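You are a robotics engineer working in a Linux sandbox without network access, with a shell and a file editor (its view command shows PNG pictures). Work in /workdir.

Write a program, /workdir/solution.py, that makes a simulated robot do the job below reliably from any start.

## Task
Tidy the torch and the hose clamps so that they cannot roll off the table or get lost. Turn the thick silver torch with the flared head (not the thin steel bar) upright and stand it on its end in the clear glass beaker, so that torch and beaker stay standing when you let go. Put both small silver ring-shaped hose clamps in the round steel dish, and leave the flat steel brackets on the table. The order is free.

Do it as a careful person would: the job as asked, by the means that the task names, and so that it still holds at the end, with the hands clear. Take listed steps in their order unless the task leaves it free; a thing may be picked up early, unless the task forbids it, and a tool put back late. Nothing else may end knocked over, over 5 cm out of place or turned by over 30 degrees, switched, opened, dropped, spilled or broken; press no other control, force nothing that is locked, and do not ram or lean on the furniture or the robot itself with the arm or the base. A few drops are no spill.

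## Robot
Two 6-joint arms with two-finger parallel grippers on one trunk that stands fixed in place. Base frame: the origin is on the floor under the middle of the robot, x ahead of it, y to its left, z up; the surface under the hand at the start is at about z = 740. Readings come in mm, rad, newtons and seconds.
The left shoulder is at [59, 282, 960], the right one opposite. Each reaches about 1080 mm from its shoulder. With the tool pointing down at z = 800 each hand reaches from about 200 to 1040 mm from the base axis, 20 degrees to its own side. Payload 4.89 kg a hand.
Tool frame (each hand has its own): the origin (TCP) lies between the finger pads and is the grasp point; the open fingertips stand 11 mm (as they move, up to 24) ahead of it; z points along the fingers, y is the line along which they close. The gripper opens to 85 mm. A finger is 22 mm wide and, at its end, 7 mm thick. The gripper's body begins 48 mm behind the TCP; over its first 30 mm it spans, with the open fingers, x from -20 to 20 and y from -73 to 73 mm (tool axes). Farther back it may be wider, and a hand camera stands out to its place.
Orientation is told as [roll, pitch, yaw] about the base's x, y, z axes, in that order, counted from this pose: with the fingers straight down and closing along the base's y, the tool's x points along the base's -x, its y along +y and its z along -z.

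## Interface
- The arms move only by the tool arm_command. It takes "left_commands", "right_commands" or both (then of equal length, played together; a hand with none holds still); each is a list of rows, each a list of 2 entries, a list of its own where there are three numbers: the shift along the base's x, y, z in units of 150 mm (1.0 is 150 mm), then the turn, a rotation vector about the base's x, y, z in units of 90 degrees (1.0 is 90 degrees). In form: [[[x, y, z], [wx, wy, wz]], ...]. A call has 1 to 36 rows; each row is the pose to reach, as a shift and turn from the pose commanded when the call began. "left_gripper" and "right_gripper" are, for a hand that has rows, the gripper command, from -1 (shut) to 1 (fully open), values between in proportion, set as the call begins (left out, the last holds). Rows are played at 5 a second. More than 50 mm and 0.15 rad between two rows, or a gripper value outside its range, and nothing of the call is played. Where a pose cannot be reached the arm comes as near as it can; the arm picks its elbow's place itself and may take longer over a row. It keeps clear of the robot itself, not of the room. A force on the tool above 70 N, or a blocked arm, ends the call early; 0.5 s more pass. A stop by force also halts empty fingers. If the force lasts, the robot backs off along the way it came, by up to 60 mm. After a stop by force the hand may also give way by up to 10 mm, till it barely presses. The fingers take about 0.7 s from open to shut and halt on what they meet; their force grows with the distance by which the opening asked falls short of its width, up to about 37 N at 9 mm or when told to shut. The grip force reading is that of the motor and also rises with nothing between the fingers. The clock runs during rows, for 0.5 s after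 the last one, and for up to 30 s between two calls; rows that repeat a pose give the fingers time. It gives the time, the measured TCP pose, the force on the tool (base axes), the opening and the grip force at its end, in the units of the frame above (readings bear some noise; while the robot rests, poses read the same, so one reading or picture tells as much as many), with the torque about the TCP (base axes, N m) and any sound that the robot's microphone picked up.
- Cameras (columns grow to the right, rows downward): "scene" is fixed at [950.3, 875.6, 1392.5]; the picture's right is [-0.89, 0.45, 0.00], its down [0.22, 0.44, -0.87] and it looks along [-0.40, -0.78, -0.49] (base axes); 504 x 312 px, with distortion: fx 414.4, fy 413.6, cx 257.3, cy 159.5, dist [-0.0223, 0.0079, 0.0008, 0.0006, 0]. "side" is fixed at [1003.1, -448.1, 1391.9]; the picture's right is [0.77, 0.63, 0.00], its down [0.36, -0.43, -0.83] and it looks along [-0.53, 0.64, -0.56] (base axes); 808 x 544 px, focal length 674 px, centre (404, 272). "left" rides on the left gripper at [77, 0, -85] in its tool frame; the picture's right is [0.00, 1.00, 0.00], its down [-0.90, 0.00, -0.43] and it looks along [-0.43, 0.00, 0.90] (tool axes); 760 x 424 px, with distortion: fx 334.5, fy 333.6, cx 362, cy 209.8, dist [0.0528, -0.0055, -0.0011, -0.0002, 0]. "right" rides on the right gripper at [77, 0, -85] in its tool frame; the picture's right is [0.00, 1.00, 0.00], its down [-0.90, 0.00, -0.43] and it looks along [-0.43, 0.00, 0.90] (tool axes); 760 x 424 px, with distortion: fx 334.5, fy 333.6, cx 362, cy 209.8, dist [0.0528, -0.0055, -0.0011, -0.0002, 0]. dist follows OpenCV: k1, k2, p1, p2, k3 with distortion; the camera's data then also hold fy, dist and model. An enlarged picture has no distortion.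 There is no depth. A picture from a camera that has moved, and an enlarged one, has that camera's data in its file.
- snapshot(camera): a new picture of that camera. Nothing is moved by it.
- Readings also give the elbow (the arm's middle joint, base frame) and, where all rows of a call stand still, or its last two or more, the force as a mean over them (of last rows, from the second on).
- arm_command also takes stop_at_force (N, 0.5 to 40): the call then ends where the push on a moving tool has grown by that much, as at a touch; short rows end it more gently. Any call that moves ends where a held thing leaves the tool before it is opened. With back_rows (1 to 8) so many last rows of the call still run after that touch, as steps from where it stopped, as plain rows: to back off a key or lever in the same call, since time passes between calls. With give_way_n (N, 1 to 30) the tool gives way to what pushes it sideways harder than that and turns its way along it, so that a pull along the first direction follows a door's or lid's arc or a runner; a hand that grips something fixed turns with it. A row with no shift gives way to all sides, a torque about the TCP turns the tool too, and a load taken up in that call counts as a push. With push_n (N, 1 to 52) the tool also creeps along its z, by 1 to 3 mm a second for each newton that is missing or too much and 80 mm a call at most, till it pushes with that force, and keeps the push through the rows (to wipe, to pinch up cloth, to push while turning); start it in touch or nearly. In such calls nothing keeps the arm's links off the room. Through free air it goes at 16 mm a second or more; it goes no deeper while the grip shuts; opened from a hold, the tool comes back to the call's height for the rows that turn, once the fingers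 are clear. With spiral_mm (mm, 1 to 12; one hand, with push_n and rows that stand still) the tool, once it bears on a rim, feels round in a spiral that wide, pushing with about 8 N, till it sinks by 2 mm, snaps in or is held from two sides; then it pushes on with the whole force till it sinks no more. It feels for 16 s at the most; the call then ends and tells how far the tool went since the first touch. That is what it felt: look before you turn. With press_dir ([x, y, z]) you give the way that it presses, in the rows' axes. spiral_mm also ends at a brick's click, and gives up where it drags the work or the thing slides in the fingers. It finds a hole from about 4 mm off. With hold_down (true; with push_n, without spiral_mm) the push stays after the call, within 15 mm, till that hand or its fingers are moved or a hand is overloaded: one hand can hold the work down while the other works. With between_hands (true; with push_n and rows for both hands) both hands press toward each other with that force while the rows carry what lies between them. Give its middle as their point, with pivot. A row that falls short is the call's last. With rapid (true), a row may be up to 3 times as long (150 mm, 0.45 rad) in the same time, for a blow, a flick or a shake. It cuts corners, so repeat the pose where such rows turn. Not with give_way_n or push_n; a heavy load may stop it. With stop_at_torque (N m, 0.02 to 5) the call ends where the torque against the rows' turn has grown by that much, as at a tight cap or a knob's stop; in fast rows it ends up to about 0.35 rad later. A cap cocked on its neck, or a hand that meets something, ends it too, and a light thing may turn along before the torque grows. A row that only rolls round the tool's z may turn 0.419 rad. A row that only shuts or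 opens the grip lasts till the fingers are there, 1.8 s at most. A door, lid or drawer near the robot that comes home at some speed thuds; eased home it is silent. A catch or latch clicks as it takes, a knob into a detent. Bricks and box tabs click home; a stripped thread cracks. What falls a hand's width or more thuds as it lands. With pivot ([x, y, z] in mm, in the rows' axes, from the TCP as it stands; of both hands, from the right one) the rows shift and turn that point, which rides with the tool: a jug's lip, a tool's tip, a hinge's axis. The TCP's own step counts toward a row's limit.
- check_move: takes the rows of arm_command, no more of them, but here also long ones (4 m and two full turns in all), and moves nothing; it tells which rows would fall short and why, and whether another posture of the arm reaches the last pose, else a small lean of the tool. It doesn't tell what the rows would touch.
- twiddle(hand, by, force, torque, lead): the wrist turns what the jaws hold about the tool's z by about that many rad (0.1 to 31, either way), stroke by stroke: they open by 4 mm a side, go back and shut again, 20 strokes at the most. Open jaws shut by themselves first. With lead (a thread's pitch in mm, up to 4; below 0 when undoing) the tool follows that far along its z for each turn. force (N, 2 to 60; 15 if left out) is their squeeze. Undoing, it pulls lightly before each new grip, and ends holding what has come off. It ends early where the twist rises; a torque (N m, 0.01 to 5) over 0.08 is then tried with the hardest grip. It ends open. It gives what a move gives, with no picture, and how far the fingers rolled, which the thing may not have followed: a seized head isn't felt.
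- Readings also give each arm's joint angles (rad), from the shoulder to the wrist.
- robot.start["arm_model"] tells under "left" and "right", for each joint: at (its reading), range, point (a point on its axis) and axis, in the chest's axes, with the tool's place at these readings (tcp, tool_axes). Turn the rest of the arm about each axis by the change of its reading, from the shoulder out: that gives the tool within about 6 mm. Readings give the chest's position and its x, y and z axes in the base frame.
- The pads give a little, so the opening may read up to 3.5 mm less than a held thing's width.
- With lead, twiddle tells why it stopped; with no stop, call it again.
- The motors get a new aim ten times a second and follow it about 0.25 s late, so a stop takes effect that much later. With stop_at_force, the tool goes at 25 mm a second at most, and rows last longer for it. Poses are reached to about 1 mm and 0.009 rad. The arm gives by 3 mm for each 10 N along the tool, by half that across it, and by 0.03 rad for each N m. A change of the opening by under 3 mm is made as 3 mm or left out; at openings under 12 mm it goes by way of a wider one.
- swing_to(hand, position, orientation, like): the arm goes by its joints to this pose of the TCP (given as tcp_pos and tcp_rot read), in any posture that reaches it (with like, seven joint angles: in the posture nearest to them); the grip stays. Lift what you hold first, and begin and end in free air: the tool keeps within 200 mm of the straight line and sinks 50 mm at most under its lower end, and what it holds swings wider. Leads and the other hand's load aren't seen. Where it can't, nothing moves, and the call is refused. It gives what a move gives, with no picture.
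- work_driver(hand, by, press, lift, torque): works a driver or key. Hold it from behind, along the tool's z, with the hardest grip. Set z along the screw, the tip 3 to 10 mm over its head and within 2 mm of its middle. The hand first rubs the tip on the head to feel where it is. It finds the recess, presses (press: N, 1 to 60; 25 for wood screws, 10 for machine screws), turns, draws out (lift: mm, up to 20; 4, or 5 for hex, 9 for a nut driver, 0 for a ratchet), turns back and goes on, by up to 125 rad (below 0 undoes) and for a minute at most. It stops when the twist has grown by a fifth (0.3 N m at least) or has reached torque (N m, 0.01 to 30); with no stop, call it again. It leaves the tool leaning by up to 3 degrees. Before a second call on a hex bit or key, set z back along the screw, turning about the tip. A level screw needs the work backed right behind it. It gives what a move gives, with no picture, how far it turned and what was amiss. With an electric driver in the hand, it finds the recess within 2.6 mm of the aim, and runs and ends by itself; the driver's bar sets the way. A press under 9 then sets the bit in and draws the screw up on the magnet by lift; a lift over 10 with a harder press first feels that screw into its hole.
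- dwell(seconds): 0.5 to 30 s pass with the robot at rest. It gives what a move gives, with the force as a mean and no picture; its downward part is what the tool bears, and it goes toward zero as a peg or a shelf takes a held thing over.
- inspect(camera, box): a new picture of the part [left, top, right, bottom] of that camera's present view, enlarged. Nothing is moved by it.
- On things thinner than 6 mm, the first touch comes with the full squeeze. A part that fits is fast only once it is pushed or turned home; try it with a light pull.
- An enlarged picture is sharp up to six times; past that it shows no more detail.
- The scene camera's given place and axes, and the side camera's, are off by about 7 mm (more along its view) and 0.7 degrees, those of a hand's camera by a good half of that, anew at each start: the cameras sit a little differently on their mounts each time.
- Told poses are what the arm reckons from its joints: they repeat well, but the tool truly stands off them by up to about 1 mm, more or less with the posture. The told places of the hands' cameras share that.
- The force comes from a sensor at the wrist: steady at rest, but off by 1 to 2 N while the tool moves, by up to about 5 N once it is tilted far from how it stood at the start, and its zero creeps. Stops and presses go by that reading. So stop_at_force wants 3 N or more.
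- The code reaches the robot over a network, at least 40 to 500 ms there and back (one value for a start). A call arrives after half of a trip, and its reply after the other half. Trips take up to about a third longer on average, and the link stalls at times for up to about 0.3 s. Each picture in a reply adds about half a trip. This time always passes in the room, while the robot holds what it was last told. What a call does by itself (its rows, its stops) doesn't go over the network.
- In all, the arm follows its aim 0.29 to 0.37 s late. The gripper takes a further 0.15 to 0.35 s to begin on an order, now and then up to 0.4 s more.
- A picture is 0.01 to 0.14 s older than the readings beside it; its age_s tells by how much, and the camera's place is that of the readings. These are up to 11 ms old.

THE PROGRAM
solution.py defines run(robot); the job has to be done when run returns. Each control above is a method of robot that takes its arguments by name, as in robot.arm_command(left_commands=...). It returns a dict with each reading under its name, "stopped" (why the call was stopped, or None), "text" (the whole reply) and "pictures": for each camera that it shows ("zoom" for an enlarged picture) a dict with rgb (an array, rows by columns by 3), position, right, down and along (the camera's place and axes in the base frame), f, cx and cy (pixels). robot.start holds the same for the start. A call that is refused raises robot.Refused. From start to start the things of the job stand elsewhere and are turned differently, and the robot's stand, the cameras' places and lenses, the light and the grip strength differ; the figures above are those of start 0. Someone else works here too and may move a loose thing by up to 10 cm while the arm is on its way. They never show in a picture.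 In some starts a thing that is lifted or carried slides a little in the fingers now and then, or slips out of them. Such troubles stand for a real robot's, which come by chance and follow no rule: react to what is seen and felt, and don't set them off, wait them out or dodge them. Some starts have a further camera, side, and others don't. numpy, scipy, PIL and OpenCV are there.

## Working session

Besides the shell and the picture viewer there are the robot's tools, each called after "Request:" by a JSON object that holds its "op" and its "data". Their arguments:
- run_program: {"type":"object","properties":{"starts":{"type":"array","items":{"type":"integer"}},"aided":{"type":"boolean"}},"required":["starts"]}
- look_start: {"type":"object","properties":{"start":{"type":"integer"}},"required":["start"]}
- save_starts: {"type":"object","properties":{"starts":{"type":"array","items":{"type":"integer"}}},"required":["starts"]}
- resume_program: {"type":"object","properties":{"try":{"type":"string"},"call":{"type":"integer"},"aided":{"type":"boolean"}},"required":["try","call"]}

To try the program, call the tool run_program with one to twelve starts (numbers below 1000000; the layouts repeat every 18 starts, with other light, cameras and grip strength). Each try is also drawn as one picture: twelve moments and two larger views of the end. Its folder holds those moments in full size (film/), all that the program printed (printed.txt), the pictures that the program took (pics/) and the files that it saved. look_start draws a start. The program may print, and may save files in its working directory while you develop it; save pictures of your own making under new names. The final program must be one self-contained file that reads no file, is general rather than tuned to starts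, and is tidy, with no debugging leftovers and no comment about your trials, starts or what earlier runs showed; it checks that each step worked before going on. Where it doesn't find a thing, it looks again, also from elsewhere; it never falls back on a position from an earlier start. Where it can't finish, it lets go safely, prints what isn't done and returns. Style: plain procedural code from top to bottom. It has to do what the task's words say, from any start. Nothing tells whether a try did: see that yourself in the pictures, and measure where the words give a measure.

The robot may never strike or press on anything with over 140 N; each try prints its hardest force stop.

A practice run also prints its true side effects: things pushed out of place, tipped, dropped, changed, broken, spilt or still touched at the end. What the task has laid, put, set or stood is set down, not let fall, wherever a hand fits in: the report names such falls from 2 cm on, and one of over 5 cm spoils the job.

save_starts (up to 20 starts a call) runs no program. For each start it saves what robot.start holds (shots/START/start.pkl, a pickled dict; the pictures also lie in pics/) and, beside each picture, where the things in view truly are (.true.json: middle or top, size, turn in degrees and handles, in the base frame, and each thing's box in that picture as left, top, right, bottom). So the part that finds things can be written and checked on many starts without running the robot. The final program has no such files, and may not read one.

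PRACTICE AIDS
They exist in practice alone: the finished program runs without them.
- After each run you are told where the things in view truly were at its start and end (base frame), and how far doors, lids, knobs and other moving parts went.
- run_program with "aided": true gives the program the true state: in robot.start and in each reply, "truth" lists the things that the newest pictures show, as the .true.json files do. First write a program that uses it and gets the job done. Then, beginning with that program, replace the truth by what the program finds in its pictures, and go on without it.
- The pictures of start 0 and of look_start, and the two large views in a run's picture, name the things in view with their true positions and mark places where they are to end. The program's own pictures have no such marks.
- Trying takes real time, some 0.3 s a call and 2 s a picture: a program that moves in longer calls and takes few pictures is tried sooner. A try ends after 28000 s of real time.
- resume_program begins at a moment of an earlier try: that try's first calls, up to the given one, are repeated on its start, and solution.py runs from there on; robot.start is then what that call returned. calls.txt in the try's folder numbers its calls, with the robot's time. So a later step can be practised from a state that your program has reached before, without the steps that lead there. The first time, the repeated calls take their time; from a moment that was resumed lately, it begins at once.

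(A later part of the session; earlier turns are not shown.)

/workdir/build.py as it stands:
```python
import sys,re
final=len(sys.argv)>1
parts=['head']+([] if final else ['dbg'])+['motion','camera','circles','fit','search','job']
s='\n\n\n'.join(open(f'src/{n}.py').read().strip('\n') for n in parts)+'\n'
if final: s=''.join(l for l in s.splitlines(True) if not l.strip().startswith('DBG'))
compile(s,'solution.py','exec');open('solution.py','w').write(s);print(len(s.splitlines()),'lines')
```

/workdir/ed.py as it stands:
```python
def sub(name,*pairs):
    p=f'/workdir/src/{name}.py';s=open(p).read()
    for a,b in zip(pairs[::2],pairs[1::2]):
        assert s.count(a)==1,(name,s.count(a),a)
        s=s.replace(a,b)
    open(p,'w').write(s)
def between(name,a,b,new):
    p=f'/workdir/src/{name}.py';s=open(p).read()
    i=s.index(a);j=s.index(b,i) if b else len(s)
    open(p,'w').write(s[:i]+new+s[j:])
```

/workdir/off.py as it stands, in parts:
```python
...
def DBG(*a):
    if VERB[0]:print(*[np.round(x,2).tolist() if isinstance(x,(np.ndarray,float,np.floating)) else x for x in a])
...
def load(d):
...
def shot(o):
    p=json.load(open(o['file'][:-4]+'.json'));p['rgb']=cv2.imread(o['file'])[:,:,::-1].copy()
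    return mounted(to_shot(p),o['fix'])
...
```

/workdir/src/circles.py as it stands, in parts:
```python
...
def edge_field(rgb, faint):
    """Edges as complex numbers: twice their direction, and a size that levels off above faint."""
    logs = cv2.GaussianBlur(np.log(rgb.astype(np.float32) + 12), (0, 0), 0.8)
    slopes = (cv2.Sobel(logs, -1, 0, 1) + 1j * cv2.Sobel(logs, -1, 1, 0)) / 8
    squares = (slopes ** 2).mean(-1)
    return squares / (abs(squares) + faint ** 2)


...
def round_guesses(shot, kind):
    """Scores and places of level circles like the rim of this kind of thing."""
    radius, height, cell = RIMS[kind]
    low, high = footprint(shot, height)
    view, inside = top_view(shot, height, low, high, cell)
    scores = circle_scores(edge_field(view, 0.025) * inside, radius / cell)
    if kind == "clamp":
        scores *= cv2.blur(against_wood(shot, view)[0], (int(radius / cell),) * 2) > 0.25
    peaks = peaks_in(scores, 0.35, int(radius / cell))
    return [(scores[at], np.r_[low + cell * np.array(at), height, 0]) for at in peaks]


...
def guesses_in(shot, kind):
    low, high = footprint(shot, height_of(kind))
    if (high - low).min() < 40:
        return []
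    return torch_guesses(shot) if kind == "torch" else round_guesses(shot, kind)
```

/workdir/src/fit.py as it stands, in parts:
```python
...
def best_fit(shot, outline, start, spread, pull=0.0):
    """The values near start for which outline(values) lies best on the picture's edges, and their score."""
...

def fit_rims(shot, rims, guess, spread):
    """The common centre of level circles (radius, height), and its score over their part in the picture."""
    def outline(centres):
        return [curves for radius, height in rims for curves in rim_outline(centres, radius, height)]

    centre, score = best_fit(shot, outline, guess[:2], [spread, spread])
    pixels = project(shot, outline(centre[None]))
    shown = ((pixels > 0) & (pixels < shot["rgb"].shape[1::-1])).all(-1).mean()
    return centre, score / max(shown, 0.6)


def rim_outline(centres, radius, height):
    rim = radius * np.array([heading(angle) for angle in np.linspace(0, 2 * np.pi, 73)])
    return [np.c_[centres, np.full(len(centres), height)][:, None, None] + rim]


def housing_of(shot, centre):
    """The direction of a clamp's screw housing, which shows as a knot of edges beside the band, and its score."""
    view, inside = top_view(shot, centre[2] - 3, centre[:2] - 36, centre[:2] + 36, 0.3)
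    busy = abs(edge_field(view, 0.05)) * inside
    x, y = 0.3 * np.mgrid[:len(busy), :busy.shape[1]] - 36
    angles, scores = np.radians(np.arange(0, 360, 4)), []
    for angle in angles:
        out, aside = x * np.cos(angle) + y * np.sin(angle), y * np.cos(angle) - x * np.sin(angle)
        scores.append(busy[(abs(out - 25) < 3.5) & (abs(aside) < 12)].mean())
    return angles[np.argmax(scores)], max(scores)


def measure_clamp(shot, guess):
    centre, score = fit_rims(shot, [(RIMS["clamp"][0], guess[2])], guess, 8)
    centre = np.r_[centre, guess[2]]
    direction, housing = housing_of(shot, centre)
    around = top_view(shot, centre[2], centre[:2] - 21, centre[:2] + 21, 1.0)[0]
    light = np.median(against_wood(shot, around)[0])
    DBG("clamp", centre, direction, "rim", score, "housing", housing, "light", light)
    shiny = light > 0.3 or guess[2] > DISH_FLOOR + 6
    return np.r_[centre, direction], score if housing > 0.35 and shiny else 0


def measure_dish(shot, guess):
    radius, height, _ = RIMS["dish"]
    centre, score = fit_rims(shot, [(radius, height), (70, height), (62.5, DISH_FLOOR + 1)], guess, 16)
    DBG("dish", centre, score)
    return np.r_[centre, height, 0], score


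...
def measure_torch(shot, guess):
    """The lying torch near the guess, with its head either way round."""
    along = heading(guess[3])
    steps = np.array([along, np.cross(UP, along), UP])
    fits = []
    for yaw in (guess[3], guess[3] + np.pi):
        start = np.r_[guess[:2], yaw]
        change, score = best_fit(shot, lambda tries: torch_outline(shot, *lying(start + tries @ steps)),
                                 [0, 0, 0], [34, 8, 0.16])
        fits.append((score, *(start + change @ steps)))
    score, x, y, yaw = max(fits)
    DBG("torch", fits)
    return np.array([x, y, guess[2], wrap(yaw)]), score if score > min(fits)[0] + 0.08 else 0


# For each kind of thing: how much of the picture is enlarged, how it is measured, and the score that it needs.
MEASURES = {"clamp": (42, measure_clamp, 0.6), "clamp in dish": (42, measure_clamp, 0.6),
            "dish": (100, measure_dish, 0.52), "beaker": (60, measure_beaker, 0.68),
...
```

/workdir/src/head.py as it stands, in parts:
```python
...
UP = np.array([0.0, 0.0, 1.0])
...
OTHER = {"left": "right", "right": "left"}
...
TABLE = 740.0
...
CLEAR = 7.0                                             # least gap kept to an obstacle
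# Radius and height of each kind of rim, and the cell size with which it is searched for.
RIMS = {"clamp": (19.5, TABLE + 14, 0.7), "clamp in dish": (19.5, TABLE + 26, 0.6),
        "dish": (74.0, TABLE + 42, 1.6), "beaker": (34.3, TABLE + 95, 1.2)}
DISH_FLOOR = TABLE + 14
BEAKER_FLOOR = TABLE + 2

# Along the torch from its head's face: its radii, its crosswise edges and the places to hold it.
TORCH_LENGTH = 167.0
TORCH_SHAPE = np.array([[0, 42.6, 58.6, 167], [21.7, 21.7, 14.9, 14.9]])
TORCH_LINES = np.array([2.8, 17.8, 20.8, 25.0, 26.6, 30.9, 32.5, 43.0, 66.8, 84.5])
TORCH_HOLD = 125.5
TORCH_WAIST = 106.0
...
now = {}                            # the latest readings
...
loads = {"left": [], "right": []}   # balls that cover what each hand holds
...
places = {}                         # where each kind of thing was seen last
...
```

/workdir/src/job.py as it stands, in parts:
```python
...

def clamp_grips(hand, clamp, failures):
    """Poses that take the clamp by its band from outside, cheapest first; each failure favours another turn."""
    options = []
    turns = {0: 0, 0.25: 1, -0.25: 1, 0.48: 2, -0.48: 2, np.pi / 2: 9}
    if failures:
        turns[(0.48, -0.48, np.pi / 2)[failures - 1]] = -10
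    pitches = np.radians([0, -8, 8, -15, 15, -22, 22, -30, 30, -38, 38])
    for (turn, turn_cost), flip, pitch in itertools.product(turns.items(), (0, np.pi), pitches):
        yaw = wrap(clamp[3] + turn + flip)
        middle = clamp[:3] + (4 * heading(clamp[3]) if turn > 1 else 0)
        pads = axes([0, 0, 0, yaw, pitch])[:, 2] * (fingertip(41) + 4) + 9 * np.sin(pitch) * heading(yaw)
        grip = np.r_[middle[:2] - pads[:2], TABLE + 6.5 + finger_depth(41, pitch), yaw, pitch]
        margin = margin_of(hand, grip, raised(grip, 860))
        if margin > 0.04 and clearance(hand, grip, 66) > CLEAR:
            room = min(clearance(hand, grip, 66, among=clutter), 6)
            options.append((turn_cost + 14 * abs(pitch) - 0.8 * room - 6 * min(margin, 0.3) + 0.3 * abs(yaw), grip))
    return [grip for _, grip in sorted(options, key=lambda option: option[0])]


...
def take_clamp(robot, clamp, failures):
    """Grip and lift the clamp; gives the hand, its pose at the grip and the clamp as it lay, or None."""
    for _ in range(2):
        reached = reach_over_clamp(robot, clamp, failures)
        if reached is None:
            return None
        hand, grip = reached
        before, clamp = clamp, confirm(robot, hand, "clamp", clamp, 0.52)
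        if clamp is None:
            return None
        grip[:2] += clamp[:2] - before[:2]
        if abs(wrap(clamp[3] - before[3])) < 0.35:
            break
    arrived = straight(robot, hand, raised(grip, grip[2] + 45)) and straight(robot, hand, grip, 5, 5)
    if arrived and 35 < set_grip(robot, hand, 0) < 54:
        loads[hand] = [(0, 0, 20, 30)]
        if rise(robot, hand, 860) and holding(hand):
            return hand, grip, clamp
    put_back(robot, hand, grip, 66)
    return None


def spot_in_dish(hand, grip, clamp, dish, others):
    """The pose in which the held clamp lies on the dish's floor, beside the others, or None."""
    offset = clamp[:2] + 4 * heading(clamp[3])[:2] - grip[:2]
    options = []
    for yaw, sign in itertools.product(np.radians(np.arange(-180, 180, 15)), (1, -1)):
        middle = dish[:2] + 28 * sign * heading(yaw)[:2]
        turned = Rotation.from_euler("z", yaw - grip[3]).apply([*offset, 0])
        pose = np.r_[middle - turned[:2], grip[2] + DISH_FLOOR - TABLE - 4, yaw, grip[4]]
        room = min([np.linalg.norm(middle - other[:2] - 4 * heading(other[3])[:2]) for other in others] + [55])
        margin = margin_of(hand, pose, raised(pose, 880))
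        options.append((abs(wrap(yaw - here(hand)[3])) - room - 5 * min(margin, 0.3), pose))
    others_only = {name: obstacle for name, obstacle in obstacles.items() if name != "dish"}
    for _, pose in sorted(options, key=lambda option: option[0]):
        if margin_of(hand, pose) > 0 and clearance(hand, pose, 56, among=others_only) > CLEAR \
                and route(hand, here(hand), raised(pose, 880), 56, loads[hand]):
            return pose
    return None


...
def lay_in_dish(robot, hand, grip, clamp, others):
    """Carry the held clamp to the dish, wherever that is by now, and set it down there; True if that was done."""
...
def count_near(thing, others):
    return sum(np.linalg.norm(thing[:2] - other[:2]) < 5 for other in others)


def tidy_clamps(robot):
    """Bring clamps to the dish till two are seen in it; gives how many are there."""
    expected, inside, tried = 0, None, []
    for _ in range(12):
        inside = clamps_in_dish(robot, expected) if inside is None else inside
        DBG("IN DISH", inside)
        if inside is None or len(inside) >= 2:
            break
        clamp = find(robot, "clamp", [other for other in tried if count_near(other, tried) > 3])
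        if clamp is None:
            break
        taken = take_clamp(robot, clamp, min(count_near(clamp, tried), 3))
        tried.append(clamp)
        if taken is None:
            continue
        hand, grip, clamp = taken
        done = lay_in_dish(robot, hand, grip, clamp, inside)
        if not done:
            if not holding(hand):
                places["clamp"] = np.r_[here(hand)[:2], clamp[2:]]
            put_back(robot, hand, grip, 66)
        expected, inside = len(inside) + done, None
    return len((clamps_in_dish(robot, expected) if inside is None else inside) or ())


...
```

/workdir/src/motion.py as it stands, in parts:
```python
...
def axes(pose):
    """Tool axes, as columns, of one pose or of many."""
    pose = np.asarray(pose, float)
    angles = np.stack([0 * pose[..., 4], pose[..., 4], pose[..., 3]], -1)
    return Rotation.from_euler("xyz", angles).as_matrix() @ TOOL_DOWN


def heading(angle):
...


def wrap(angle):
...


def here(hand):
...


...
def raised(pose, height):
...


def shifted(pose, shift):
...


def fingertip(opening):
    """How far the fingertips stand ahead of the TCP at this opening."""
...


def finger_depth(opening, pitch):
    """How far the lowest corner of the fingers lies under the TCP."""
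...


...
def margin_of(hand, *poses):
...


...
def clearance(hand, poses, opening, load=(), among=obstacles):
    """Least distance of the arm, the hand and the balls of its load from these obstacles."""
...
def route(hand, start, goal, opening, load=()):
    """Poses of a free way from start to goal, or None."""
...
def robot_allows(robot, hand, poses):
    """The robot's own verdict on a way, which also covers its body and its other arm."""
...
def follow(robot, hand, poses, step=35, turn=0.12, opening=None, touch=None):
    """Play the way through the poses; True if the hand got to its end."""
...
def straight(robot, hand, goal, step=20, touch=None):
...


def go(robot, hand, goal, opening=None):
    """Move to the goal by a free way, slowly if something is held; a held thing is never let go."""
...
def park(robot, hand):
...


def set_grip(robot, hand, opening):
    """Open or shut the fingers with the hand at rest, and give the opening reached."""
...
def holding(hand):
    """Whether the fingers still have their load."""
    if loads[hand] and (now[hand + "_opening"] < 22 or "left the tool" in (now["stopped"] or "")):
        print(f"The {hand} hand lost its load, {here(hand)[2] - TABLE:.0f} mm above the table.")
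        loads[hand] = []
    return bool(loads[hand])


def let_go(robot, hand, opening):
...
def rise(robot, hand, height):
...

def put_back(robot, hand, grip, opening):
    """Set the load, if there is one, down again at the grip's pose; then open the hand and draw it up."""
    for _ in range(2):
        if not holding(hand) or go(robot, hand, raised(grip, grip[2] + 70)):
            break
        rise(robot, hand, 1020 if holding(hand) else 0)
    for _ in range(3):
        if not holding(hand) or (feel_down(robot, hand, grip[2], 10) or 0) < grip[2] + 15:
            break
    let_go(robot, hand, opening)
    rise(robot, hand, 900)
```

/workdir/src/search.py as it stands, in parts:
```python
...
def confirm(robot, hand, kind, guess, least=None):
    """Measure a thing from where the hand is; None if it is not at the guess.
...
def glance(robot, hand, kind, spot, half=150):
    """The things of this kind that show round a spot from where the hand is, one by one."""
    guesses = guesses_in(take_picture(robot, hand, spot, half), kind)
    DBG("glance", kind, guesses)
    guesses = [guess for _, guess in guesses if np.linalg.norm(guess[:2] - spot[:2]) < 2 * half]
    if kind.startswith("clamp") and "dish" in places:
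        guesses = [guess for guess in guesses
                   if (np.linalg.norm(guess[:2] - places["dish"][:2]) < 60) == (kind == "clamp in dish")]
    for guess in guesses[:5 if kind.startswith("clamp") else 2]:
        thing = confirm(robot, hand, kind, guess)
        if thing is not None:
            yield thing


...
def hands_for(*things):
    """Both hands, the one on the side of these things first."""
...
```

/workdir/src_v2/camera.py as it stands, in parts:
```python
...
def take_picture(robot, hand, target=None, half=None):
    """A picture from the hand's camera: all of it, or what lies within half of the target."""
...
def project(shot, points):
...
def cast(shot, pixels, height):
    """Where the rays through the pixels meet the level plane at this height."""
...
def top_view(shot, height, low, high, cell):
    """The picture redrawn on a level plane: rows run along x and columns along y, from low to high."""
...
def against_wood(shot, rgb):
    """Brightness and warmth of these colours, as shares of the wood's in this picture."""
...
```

```bash
cd /workdir; cat > t_z.py <<'E'
from off import *
from multiprocessing import Pool
def rim3(c):
    rim = 19.5*np.array([heading(a) for a in np.linspace(0,2*np.pi,73)])
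    return [c[:,None,None]+rim]
def one(d):
    out=[]
    for o in load(d):
        ls=[l for l in o['after'] if l.split()[1]=='clamp' and ' rim ' in l]
        if not ls: continue
        c=np.array(eval(re.findall(r'\[[^\]]*\]',ls[0])[0])); sc=float(ls[0].split(' rim ')[1].split()[0])
        if sc<0.55: continue
        s=shot(o); ray=(s['place']-c)/(s['place'][2]-c[2])
        basis=np.array([[1,0,0],[0,1,0],ray])
        ch,score=best_fit(s,lambda t:rim3(c+t@basis),[0,0,8],[4,4,22])
        out.append((c[2],np.linalg.norm(s['place']-c),ch[2],sc,score))
    return out
if __name__=='__main__':
    ds=[os.path.basename(os.path.dirname(f)) for f in sorted(glob.glob('runs/*/dbg.txt'))][-26:]
    R=np.array(sum(Pool(4).map(one,ds),[]))
    for z in (754,766):
        for lo,hi in ((0,215),(215,290),(290,500)):
            m=(R[:,0]==z)&(R[:,1]>lo)&(R[:,1]<hi)
            if m.any(): print(z,lo,hi,m.sum(),'dz pct',np.percentile(R[m,2],[0,5,25,50,75,95,100]).round(1),'scores',R[m,3].mean().round(2),R[m,4].mean().round(2))
E
nproc; OMP_NUM_THREADS=1 timeout 560 python t_z.py
```

```text
2
754 0 215 63 dz pct [-4.8 -0.3  0.8  1.3  2.1  2.8  3.1] scores 0.82 0.87
754 290 500 62 dz pct [-7.4  0.3  1.6  2.2  3.1  3.9  5.7] scores 0.84 0.87
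766 215 290 79 dz pct [-2.2 -1.6 -0.7 -0.   1.   1.9  4.8] scores 0.87 0.88
```

```bash
cd /workdir; rm -rf src_v2; cp -r src src_v2; python - <<'E'
from ed import sub, between
sub('head',
'''RIMS = {"clamp": (19.5, TABLE + 14, 0.7), "clamp in dish": (19.5, TABLE + 26, 0.6),
        "dish": (74.0, TABLE + 42, 1.6), "beaker": (34.3, TABLE + 95, 1.2)}
''',
'''RIMS = {"clamp": (19.5, TABLE + 14, 0.7), "raised clamp": (19.5, TABLE + 48, 0.7),
        "clamp in dish": (19.5, TABLE + 26, 0.6), "dish": (74.0, TABLE + 42, 1.6), "beaker": (34.3, TABLE + 95, 1.2)}
''',
'''BEAKER_FLOOR = TABLE + 2
''',
'''BEAKER_FLOOR = TABLE + 2

# Ways to take a clamp: the hand's turn from the housing's direction, its shift that way, the width held, and a cost.
# The last one pinches the housing with a finger inside the ring, and so needs little room around it.
CLAMP_WAYS = [(0, 0, 41, 0), (0.25, 0, 41, 1), (-0.25, 0, 41, 1), (0.48, 0, 41, 2), (-0.48, 0, 41, 2),
              (np.pi / 2, 4, 46, 9), (np.pi / 2, 23.5, 13, 3)]
''')
sub('motion', 'now[hand + "_opening"] < 22 or', 'now[hand + "_opening"] < 6 or')
sub('circles',
'''    if kind == "clamp":
        scores *= cv2.blur(against_wood(shot, view)[0], (int(radius / cell),) * 2) > 0.25
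''',
'''    if kind in ("clamp", "raised clamp"):
        bright = cv2.dilate(against_wood(shot, view)[0], np.ones((9, 9), np.uint8)) > 0.4
        scores *= cv2.blur(bright.astype(np.float32), (int(2 * radius / cell),) * 2) > 0.3
''')
between('fit', 'def fit_rims', 'def measure_dish',
'''def fit_rims(shot, rims, guess, spread):
    """The common centre of level circles (radius, height), and its score over their part in the picture."""
    def outline(centres):
        return [rim_outline(np.c_[centres, np.full(len(centres), height)], radius) for radius, height in rims]

    centre, score = best_fit(shot, outline, guess[:2], [spread, spread])
    pixels = project(shot, outline(centre[None]))
    shown = ((pixels > 0) & (pixels < shot["rgb"].shape[1::-1])).all(-1).mean()
    return centre, score / max(shown, 0.6)


def rim_outline(centres, radius):
    return centres[:, None, None] + radius * np.array([heading(angle) for angle in np.linspace(0, 2 * np.pi, 73)])


def with_housing(shot, centre, score):
    """The clamp with this rim, and the rim's score if the screw's housing shows: a bright knot of edges beside it."""
    view, inside = top_view(shot, centre[2] - 3, centre[:2] - 36, centre[:2] + 36, 0.3)
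    busy = abs(edge_field(view, 0.05)) * inside
    x, y = 0.3 * np.mgrid[:len(busy), :busy.shape[1]] - 36

    def box(angle):
        out, aside = x * np.cos(angle) + y * np.sin(angle), y * np.cos(angle) - x * np.sin(angle)
        return (abs(out - 25) < 3.5) & (abs(aside) < 12)

    knot, direction = max((busy[box(angle)].mean(), angle) for angle in np.radians(np.arange(0, 360, 4)))
    DBG("clamp", centre, direction, "rim", score, "housing", knot, "bright", np.percentile(view[box(direction)].mean(-1), [30, 50, 75]))
    return np.r_[centre, direction], score if knot > 0.35 and np.median(view[box(direction)]) > 40 else 0


def measure_clamp_in_dish(shot, guess):
    radius, height, _ = RIMS["clamp in dish"]
    centre, score = fit_rims(shot, [(radius, height)], guess, 8)
    return with_housing(shot, np.r_[centre, height], score)


def measure_clamp(shot, guess):
    """The clamp near the guess; a rim that looks too large tells that it lies on top of something."""
    radius, height, _ = RIMS["clamp"]
    start = cast(shot, project(shot, guess[:3]), height)
    centre, score = fit_rims(shot, [(radius, height)], start, 8)
    steps = np.array([[1, 0, 0], [0, 1, 0], (shot["place"] - start) / (shot["place"][2] - height)])
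    change, lifted = best_fit(shot, lambda tries: [rim_outline(start + tries @ steps, radius)], [0, 0, 26], [8, 8, 26])
    DBG("lifted", change, lifted, score)
    if change[2] > 6 and lifted > score + 0.04:
        return with_housing(shot, start + change @ steps, lifted)
    return with_housing(shot, np.r_[centre, height], score)


''')
sub('fit',
'''    """The lying torch near the guess, with its head either way round."""''',
'''    """The lying torch near the guess; its score is low unless the head fits clearly better at one end."""''',
'''score if score > min(fits)[0] + 0.08 else 0''', '''min(score, 0.22 + score - min(fits)[0])''',
'''"clamp in dish": (42, measure_clamp, 0.6),''', '''"clamp in dish": (42, measure_clamp_in_dish, 0.6),''')
sub('search',
'''    guesses = guesses_in(take_picture(robot, hand, spot, half), kind)
    DBG("glance", kind, guesses)
''',
'''    shot = take_picture(robot, hand, spot, half)
    guesses = guesses_in(shot, kind) + (guesses_in(shot, "raised clamp") if kind == "clamp" else [])
    guesses.sort(key=lambda guess: -guess[0])
    DBG("glance", kind, guesses)
''',
'''places["dish"][:2]) < 60) ==''', '''places["dish"][:2]) < 72) ==''')
between('job', 'def clamp_grips', 'def spot_in_dish',
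'''def opening_for(width):
    return min(1.4 * width + 9, 68)


def clamp_grips(hand, clamp, failures):
    """Poses that take the clamp and the widths held, cheapest first; each failure favours another way."""
    options = []
    favoured = CLAMP_WAYS[(3, 6, 4, 5)[failures - 1]] if failures else None
    pitches = np.radians([0, -8, 8, -15, 15, -22, 22, -30, 30, -38, 38])
    for way, flip, pitch in itertools.product(CLAMP_WAYS, (0, np.pi), pitches):
        turn, shift, width, cost = way
        yaw = wrap(clamp[3] + turn + flip)
        middle = clamp[:3] + shift * heading(clamp[3])
        pads = axes([0, 0, 0, yaw, pitch])[:, 2] * (fingertip(width) + 4) + 9 * np.sin(pitch) * heading(yaw)
        grip = np.r_[middle[:2] - pads[:2], clamp[2] - 7.5 + finger_depth(width, pitch), yaw, pitch]
        margin = margin_of(hand, grip, raised(grip, 860))
        if margin > 0.04 and clearance(hand, grip, opening_for(width)) > CLEAR:
            room = min(clearance(hand, grip, opening_for(width), among=clutter), 6) * (0.8 if width > 30 else 0.4)
            cost += 14 * abs(pitch) - room - 6 * min(margin, 0.3) + 0.3 * abs(yaw) - 12 * (way is favoured)
            options.append((cost, grip, width))
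    return [option[1:] for option in sorted(options, key=lambda option: option[0])]


def reach_over_clamp(robot, clamp, failures):
    """Bring an open hand over the clamp; gives the hand, the grip under it and its width, or None."""
    for hand in hands_for(clamp, places["dish"]):
        park(robot, OTHER[hand])
        for grip, width in clamp_grips(hand, clamp, failures)[:8]:
            way = route(hand, here(hand), raised(grip, grip[2] + 60), 85)
            DBG("clamp grip", hand, grip, width, way is not None, clearance(hand, grip, opening_for(width), among=clutter))
            if way and robot_allows(robot, hand, way + [raised(way[-1], grip[2])]):
                return (hand, grip, width) if follow(robot, hand, way, 40, 0.125, 66) else None
    return None


def take_clamp(robot, clamp, failures):
    """Grip and lift the clamp; gives the hand, its pose at the grip and the clamp as it lay, or None."""
    for _ in range(2):
        reached = reach_over_clamp(robot, clamp, failures)
        if reached is None:
            return None
        hand, grip, width = reached
        before, clamp = clamp, confirm(robot, hand, "clamp", clamp, 0.52)
        if clamp is None:
            return None
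        grip = shifted(grip, clamp[:3] - before[:3])
        if abs(wrap(clamp[3] - before[3])) < (0.35 if width > 30 else 0.15):
            break
    arrived = go(robot, hand, raised(grip, grip[2] + 45), opening_for(width)) and straight(robot, hand, grip, 5, 5)
    if arrived and abs(set_grip(robot, hand, 0) - width - 1) < 7:
        loads[hand] = [(*(clamp[:3] - 5 * UP - grip[:3]) @ axes(grip), 30)]
        if rise(robot, hand, 860) and holding(hand):
            return hand, grip, clamp
    put_back(robot, hand, grip, opening_for(width))
    return None


''')
sub('job',
'grip[2] + DISH_FLOOR - TABLE - 4, yaw', 'grip[2] + DISH_FLOOR + 10 - clamp[2], yaw',
'''    for _ in range(12):
        inside =''', '''    for _ in range(18):
        inside =''',
'count_near(other, tried) > 3])', 'count_near(other, tried) > 4])',
'min(count_near(clamp, tried), 3))', 'min(count_near(clamp, tried), 4))',
'''        done = lay_in_dish(robot, hand, grip, clamp, inside)
''',
'''        opening = opening_for(now[hand + "_opening"])
        done = lay_in_dish(robot, hand, grip, clamp, inside)
''',
'''            put_back(robot, hand, grip, 66)
        expected''', '''            put_back(robot, hand, grip, opening)
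        expected''')
E
grep -h -A8 ' clamp grip ' runs/00[6-9]*/dbg.txt runs/01*/dbg.txt | grep ' mv ' | grep -o ' o [0-9.]*' | awk '{printf "%.0f\n",$2}' | sort -n | uniq -c | tr '\n' ';'
cat > t_reg.py <<'E'
import off
from off import *
from multiprocessing import Pool
def one(d):
    out=[]; L=[]
    off.DBG=lambda *a:L.append(a)
    for o in load(d):
        ls=[l for l in o['after'] if l.split()[1]=='clamp' and ' rim ' in l]
        if not ls: continue
        c=np.array(eval(re.findall(r'\[[^\]]*\]',ls[0])[0])); w=ls[0].split(' rim ')[1].split()
        old=float(w[0]) if float(w[2])>.35 and (float(w[4])>.3 or c[2]>760) else 0
        s=shot(o); L.clear()
        t,sc=(measure_clamp if c[2]<760 else measure_clamp_in_dish)(s,np.r_[c,0])
        out.append((d,o['n'],c[2],old,round(sc,2),round(t[2]-c[2],1),round(np.linalg.norm(t[:2]-c[:2]),1),round(L[-1][4],2),round(L[-1][6],2),L[-1][-1].round()))
    return out
if __name__=='__main__':
    ds=[os.path.basename(os.path.dirname(f)) for f in sorted(glob.glob('runs/*/dbg.txt'))][-30:]
    R=sum(Pool(2).map(one,ds),[])
    for z in (754,766):
        T=[r for r in R if r[2]==z and r[3]>=.6]
        print(z,len(T),'bright min',np.min([r[-1] for r in T],0),'5pct',np.percentile([r[-1] for r in T],5,axis=0))
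    for r in R:
        if (r[3]>=.6)!=(r[4]>=.6) or r[5] or r[3]<.6: print(r)
E
OMP_NUM_THREADS=1 timeout 570 python t_reg.py | sed 's/np.float64//g; s/np.float32//g'
```

```text
      1 0;      1 2;      1 5;      1 11;      1 15;      1 18;      1 27;    124 41;     38 42;      2 49;    259 66;      6 67;      5 85;754 140 bright min [17. 26. 44.] 5pct [57.95 77.   98.85]
766 91 bright min [67. 76. 90.] 5pct [70.5 79.  96.5]
('007_start117', 18, (766.0), 0, 0, (0.0), (0.0), (0.24), (0.25), array([ 70.,  78., 102.]))
('007_start119', 27, (766.0), 0.48, (0.88), (0.0), (5.6), (0.88), (0.59), array([ 93., 102., 122.]))
('007_start120', 29, (754.0), 0.58, (0.58), (0.0), (0.0), (0.58), (0.54), array([60., 73., 91.]))
('007_start122', 37, (766.0), 0.52, (0.88), (0.0), (4.6), (0.88), (0.62), array([104., 116., 150.]))
('008_start126', 27, (766.0), 0.5, (0.9), (0.0), (6.7), (0.9), (0.64), array([ 79.,  87., 115.]))
('008_start128', 27, (766.0), 0.53, (0.89), (0.0), (4.7), (0.89), (0.63), array([ 90.,  99., 130.]))
('008_start128', 38, (766.0), 0.48, (0.88), (0.0), (6.0), (0.88), (0.64), array([ 91.,  99., 130.]))
('008_start129', 27, (766.0), 0.48, (0.87), (0.0), (5.7), (0.87), (0.59), array([ 88.,  98., 120.]))
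('008_start132', 33, (766.0), 0.47, (0.85), (0.0), (6.5), (0.85), (0.59), array([ 91.,  98., 124.]))
('008_start133', 18, (766.0), 0, 0, (0.0), (0.0), (0.25), (0.26), array([ 67.,  70., 104.]))
('008_start133', 31, (766.0), 0.49, (0.9), (0.0), (6.2), (0.9), (0.63), array([ 91., 104., 132.]))
('008_start133', 42, (766.0), 0.5, (0.91), (0.0), (5.0), (0.91), (0.64), array([ 85.,  98., 126.]))
('008_start134', 18, (766.0), 0, 0, (0.0), (0.0), (0.25), (0.24), array([79., 81., 94.]))
('008_start134', 28, (766.0), 0.51, (0.9), (0.0), (4.7), (0.9), (0.6), array([ 81.,  89., 109.]))
('008_start134', 39, (766.0), 0.51, (0.9), (0.0), (4.8), (0.9), (0.6), array([101., 113., 136.]))
('008_start135', 18, (766.0), 0, 0, (0.0), (0.0), (0.24), (0.26), array([82., 86., 94.]))
('008_start135', 28, (766.0), 0.48, (0.9), (0.0), (6.5), (0.9), (0.59), array([ 84.,  92., 114.]))
('008_start135', 39, (766.0), 0.49, (0.9), (0.0), (6.3), (0.9), (0.61), array([ 87.,  98., 119.]))
('008_start136', 27, (766.0), 0.47, (0.88), (0.0), (6.3), (0.88), (0.62), array([ 75.,  82., 109.]))
('008_start136', 38, (766.0), 0.47, (0.89), (0.0), (6.4), (0.89), (0.62), array([ 79.,  85., 112.]))
('008_start137', 18, (766.0), 0, 0, (0.0), (0.0), (0.26), (0.21), array([76., 81., 97.]))
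('009_start7', 18, (766.0), 0, 0, (0.0), (0.0), (0.24), (0.29), array([62., 65., 97.]))
('009_start7', 32, (766.0), 0.5, (0.9), (0.0), (6.0), (0.9), (0.62), array([ 69.,  81., 106.]))
('009_start7', 46, (766.0), 0.5, (0.9), (0.0), (6.2), (0.9), (0.62), array([ 77.,  90., 116.]))
('011_start216022', 34, (754.0), 0.48, 0, (0.0), (0.0), (0.48), (0.62), array([16., 22., 36.]))
('011_start216022', 42, (754.0), 0.92, 0, (0.0), (0.0), (0.92), (0.73), array([17., 26., 48.]))
('011_start216022', 43, (754.0), 0.86, 0, (0.0), (0.0), (0.86), (0.79), array([20., 29., 44.]))
('011_start771037', 18, (766.0), 0, 0, (0.0), (0.0), (0.27), (0.3), array([ 60.,  63., 113.]))
('011_start771037', 28, (766.0), 0.49, (0.91), (0.0), (6.8), (0.91), (0.62), array([ 86., 101., 130.]))
('011_start771037', 39, (766.0), 0.49, (0.91), (0.0), (6.2), (0.91), (0.63), array([ 80.,  95., 121.]))
('012_start94016', 37, (766.0), 0.51, (0.89), (0.0), (5.7), (0.89), (0.63), array([ 83.,  98., 115.]))
```

```bash
cd /workdir; python - <<'E'
from ed import sub, between
between('fit', '    DBG("clamp", centre, direction, "rim"', '\n\n\ndef measure_clamp_in_dish',
'''    light = np.median(against_wood(shot, view[(abs(x) < 21) & (abs(y) < 21)])[0])
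    DBG("clamp", centre, direction, "rim", score, "housing", knot, "light", light, np.median(view[box(direction)]))
    steel = light > 0.3 or np.median(view[box(direction)]) > 45
    return np.r_[centre, direction], score if knot > 0.35 and steel else 0''')
sub('fit', '''shows: a bright knot of edges beside it."""''', '''shows as a knot of edges beside it."""''')
E
cat > src/test.py <<'E'
_lay, _drops = lay_in_dish, [0]
def lay_in_dish(robot, hand, grip, clamp, others):
    rng = np.random.default_rng(int(np.asarray(robot.start["pictures"]["scene"]["rgb"], float).sum()) + _drops[0])
    if "truth" not in now or _drops[0] >= 4 or (_drops[0] >= 2 and not others):
        return _lay(robot, hand, grip, clamp, others)
    _drops[0] += 1
    home = _home.setdefault("xy", np.array([(clamp[0] + 5) // 50 * 50 + 19, 0.0]))
    if "y" not in _home:
        second = abs(clamp[0] - home[0]) > 15
        _home["xy"] = home = clamp[:2] + ([-30, 65] if second else [0, 0]); _home["y"] = 1
    u = rng.uniform()
    if u < 0.6: target = home + [-125, -25] + rng.uniform(-1, 1, 2) * [35, 60]
    elif u < 0.75: target = home + [-20, -180] + rng.uniform(-1, 1, 2) * 35
    elif u < 0.85: target = home + [100, 0] + rng.uniform(-1, 1, 2) * 25
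    else: target = home + [15, -20] + rng.uniform(-1, 1, 2) * [50, 90]
    pose = here(hand); pose[:2] = target + grip[:2] - clamp[:2]; pose[2] = 880
    go(robot, hand, pose)
    let_go(robot, hand, now[hand + "_opening"] + 12)
    DBG("DROPPED", round(u, 2), target - home, [(t["centre"], t["yaw"], t["tilt"]) for t in now.get("truth", []) if t["name"] == "hose clamp"])
    return False
_home = {}
def tidy_torch(robot):
    return True
E
sed -i "s/^parts=.*/import os\nparts=['head']+([] if final else ['dbg'])+['motion','camera','circles','fit','search','job']+(['test'] if os.environ.get('T') and not final else [])/" build.py; T=1 python build.py
```

```text
1329 lines
```

Request:
{"op": "run_program", "data": {"starts": [13,4,7], "aided": true}}

```text
start 13: the program ran to its end; ended at 503 s after 333 calls; force stops 0; side effects: hose clamp was dropped, not set down; hose clamp was let fall 11 cm into its place; picture: runs/015_start13/film.png
truly, at the start (base frame, mm): torch middle [623.0, -160.0, 762.0], turned 114.0 degrees; measuring beaker middle [449.0, -227.0, 787.0], turned -145.0 degrees; hose clamp middle [869.0, 304.0, 750.0], turned -90.0 degrees; parts dish middle [499.0, 412.0, 761.0], turned 13.0 degrees; hose clamp middle [899.0, 239.0, 750.0], turned -90.0 degrees; plus key middle [716.0, 296.0, 785.0], slid to -0.0 (shut 0.0, open 2.0); power key middle [703.0, 294.0, 771.0], slid to -0.0 (shut 0.0, open 2.0); minus key middle [690.0, 292.0, 757.0], slid to -0.0 (shut 0.0, open 2.0); display lead middle [723.0, 389.0, 752.0]; handlebar display middle [733.0, 269.0, 767.0], turned -90.0 degrees; throttle grip middle [805.0, 381.0, 760.0], turned to -0.0 degrees (shut 0.0, open 65.0)
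truly, at the end (base frame, mm): torch middle [623.0, -160.0, 762.0], turned 114.0 degrees; measuring beaker middle [449.0, -227.0, 787.0], turned -145.0 degrees; hose clamp middle [526.0, 431.0, 760.0], turned 133.0 degrees; parts dish middle [499.0, 412.0, 761.0], turned 13.0 degrees; hose clamp middle [796.0, 291.0, 754.0], turned -162.0 degrees; left clamp screw middle [518.0, 449.0, 760.0], turned to 0.0 degrees (shut 0.0, open 360.0); left clamp band middle [513.0, 415.0, 760.0], turned to 0.0 degrees (shut 0.0, open 15.0)
truly, parts that move: plus key slides from 0 (shut) to 2 (open) mm: -0 at the start, -0 to -0 on the way, -0 at the end; power key slides from 0 (shut) to 2 (open) mm: -0 at the start, -0 to -0 on the way, -0 at the end; minus key slides from 0 (shut) to 2 (open) mm: -0 at the start, -0 to -0 on the way, -0 at the end; throttle grip turns from 0 (shut) to 65 (open) degrees: -0 at the start, -0 to -0 on the way, -0 at the end; zip slider slides from 0 (shut) to 197 (open) mm: 0 at the start, 0 to 0 on the way, 0 at the end; left clamp screw turns from 0 (shut) to 360 (open) degrees: 0 at the start, -0.2 to 0.1 on the way, 0 at the end; case lid turns from 0 (shut) to 170 (open) degrees: -0 at the start, -0 to -0 on the way, -0 at the end; left clamp band turns from 0 (shut) to 15 (open) degrees: -0 at the start, -0 to -0 on the way, 0 at the end
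Not done: only 1 of the 2 hose clamps could be seen in the dish.

start 4: the program ran to its end; ended at 414 s after 257 calls; force stops 0; side effects: hose clamp was dropped, not set down; hose clamp was dropped, not set down; hose clamp was let fall 11 cm into its place; hose clamp was let fall 9 cm into its place; picture: runs/015_start4/film.png
truly, at the start (base frame, mm): torch middle [590.0, -206.0, 762.0], turned 87.0 degrees; measuring beaker middle [434.0, -528.0, 787.0], turned 7.0 degrees; hose clamp middle [919.0, 204.0, 750.0], turned -90.0 degrees; parts dish middle [530.0, 185.0, 761.0], turned 107.0 degrees; hose clamp middle [949.0, 139.0, 750.0], turned -90.0 degrees; plus key middle [766.0, 196.0, 785.0], slid to -0.0 (shut 0.0, open 2.0); extension bar middle [550.0, -6.0, 749.0], turned 0.0 degrees; power key middle [753.0, 194.0, 771.0], slid to -0.0 (shut 0.0, open 2.0); minus key middle [740.0, 192.0, 757.0], slid to -0.0 (shut 0.0, open 2.0)
truly, at the end (base frame, mm): torch middle [590.0, -206.0, 762.0], turned 87.0 degrees; measuring beaker middle [434.0, -528.0, 787.0], turned 7.0 degrees; hose clamp middle [853.0, 169.0, 753.0], turned -79.0 degrees; parts dish middle [530.0, 185.0, 761.0], turned 107.0 degrees; hose clamp middle [517.0, 190.0, 760.0], turned -136.0 degrees; right clamp band middle [505.0, 206.0, 760.0], turned to -0.0 degrees (shut 0.0, open 15.0)
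truly, parts that move: plus key slides from 0 (shut) to 2 (open) mm: -0 at the start, -0 to -0 on the way, -0 at the end; power key slides from 0 (shut) to 2 (open) mm: -0 at the start, -0 to -0 on the way, -0 at the end; minus key slides from 0 (shut) to 2 (open) mm: -0 at the start, -0 to -0 on the way, -0 at the end; throttle grip turns from 0 (shut) to 65 (open) degrees: -0 at the start, -0 to -0 on the way, -0 at the end; zip slider slides from 0 (shut) to 197 (open) mm: 0 at the start, 0 to 0 on the way, 0 at the end; left clamp band turns from 0 (shut) to 15 (open) degrees: -0 at the start, -0 to -0 on the way, 0 at the end; left clamp screw turns from 0 (shut) to 360 (open) degrees: 0 at the start, 0 to 0.5 on the way, 0.5 at the end; cut-off lever turns from 0 (shut) to 26 (open) degrees: -0 at the start, -0 to -0 on the way, -0 at the end
The left hand lost its load, 140 mm above the table.
Not done: only 1 of the 2 hose clamps could be seen in the dish.

start 7: the program ran to its end; ended at 392 s after 236 calls; force stops 0; side effects: none; picture: runs/015_start7/film.png
truly, at the start (base frame, mm): torch middle [554.0, 76.0, 762.0], turned 171.0 degrees; measuring beaker middle [542.0, -58.0, 787.0], turned -32.0 degrees; hose clamp middle [819.0, 304.0, 750.0], turned -90.0 degrees; parts dish middle [468.0, 648.0, 761.0], turned 110.0 degrees; hose clamp middle [849.0, 239.0, 750.0], turned -90.0 degrees; extension bar middle [450.0, 293.0, 749.0], turned 0.0 degrees; zip slider middle [708.0, 163.0, 765.0], slid to 0.0 (shut 0.0, open 197.0); display lead middle [673.0, 389.0, 752.0]; plus key middle [666.0, 296.0, 785.0], slid to -0.0 (shut 0.0, open 2.0)
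truly, at the end (base frame, mm): torch middle [554.0, 76.0, 762.0], turned 171.0 degrees; measuring beaker middle [542.0, -58.0, 787.0], turned -32.0 degrees; hose clamp middle [484.0, 636.0, 760.0], turned -113.0 degrees; parts dish middle [468.0, 648.0, 761.0], turned 110.0 degrees; hose clamp middle [446.0, 669.0, 760.0], turned 162.0 degrees; left clamp screw middle [470.0, 622.0, 760.0], turned to -0.0 degrees (shut 0.0, open 360.0); left clamp band middle [504.0, 631.0, 760.0], turned to -0.0 degrees (shut 0.0, open 15.0); right clamp band middle [443.0, 649.0, 760.0], turned to 0.0 degrees (shut 0.0, open 15.0); extension bar middle [450.0, 293.0, 749.0], turned 0.0 degrees; plus key middle [666.0, 296.0, 785.0], slid to -0.0 (shut 0.0, open 2.0); display lead middle [673.0, 389.0, 752.0]; power key middle [653.0, 294.0, 771.0], slid to -0.0 (shut 0.0, open 2.0); minus key middle [640.0, 292.0, 757.0], slid to -0.0 (shut 0.0, open 2.0)
truly, parts that move: zip slider slides from 0 (shut) to 197 (open) mm: 0 at the start, 0 to 0 on the way, -0 at the end; plus key slides from 0 (shut) to 2 (open) mm: -0 at the start, -0 to -0 on the way, -0 at the end; power key slides from 0 (shut) to 2 (open) mm: -0 at the start, -0 to -0 on the way, -0 at the end; minus key slides from 0 (shut) to 2 (open) mm: -0 at the start, -0 to -0 on the way, -0 at the end; throttle grip turns from 0 (shut) to 65 (open) degrees: -0 at the start, -0 to -0 on the way, -0 at the end; left clamp screw turns from 0 (shut) to 360 (open) degrees: 0 at the start, 0 to 0.1 on the way, -0 at the end; case lid turns from 0 (shut) to 170 (open) degrees: -0 at the start, -0 to -0 on the way, -0 at the end; left clamp band turns from 0 (shut) to 15 (open) degrees: -0 at the start, -0 to -0 on the way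, -0 at the end
Done: both hose clamps lie in the dish and the torch stands in the beaker.
```

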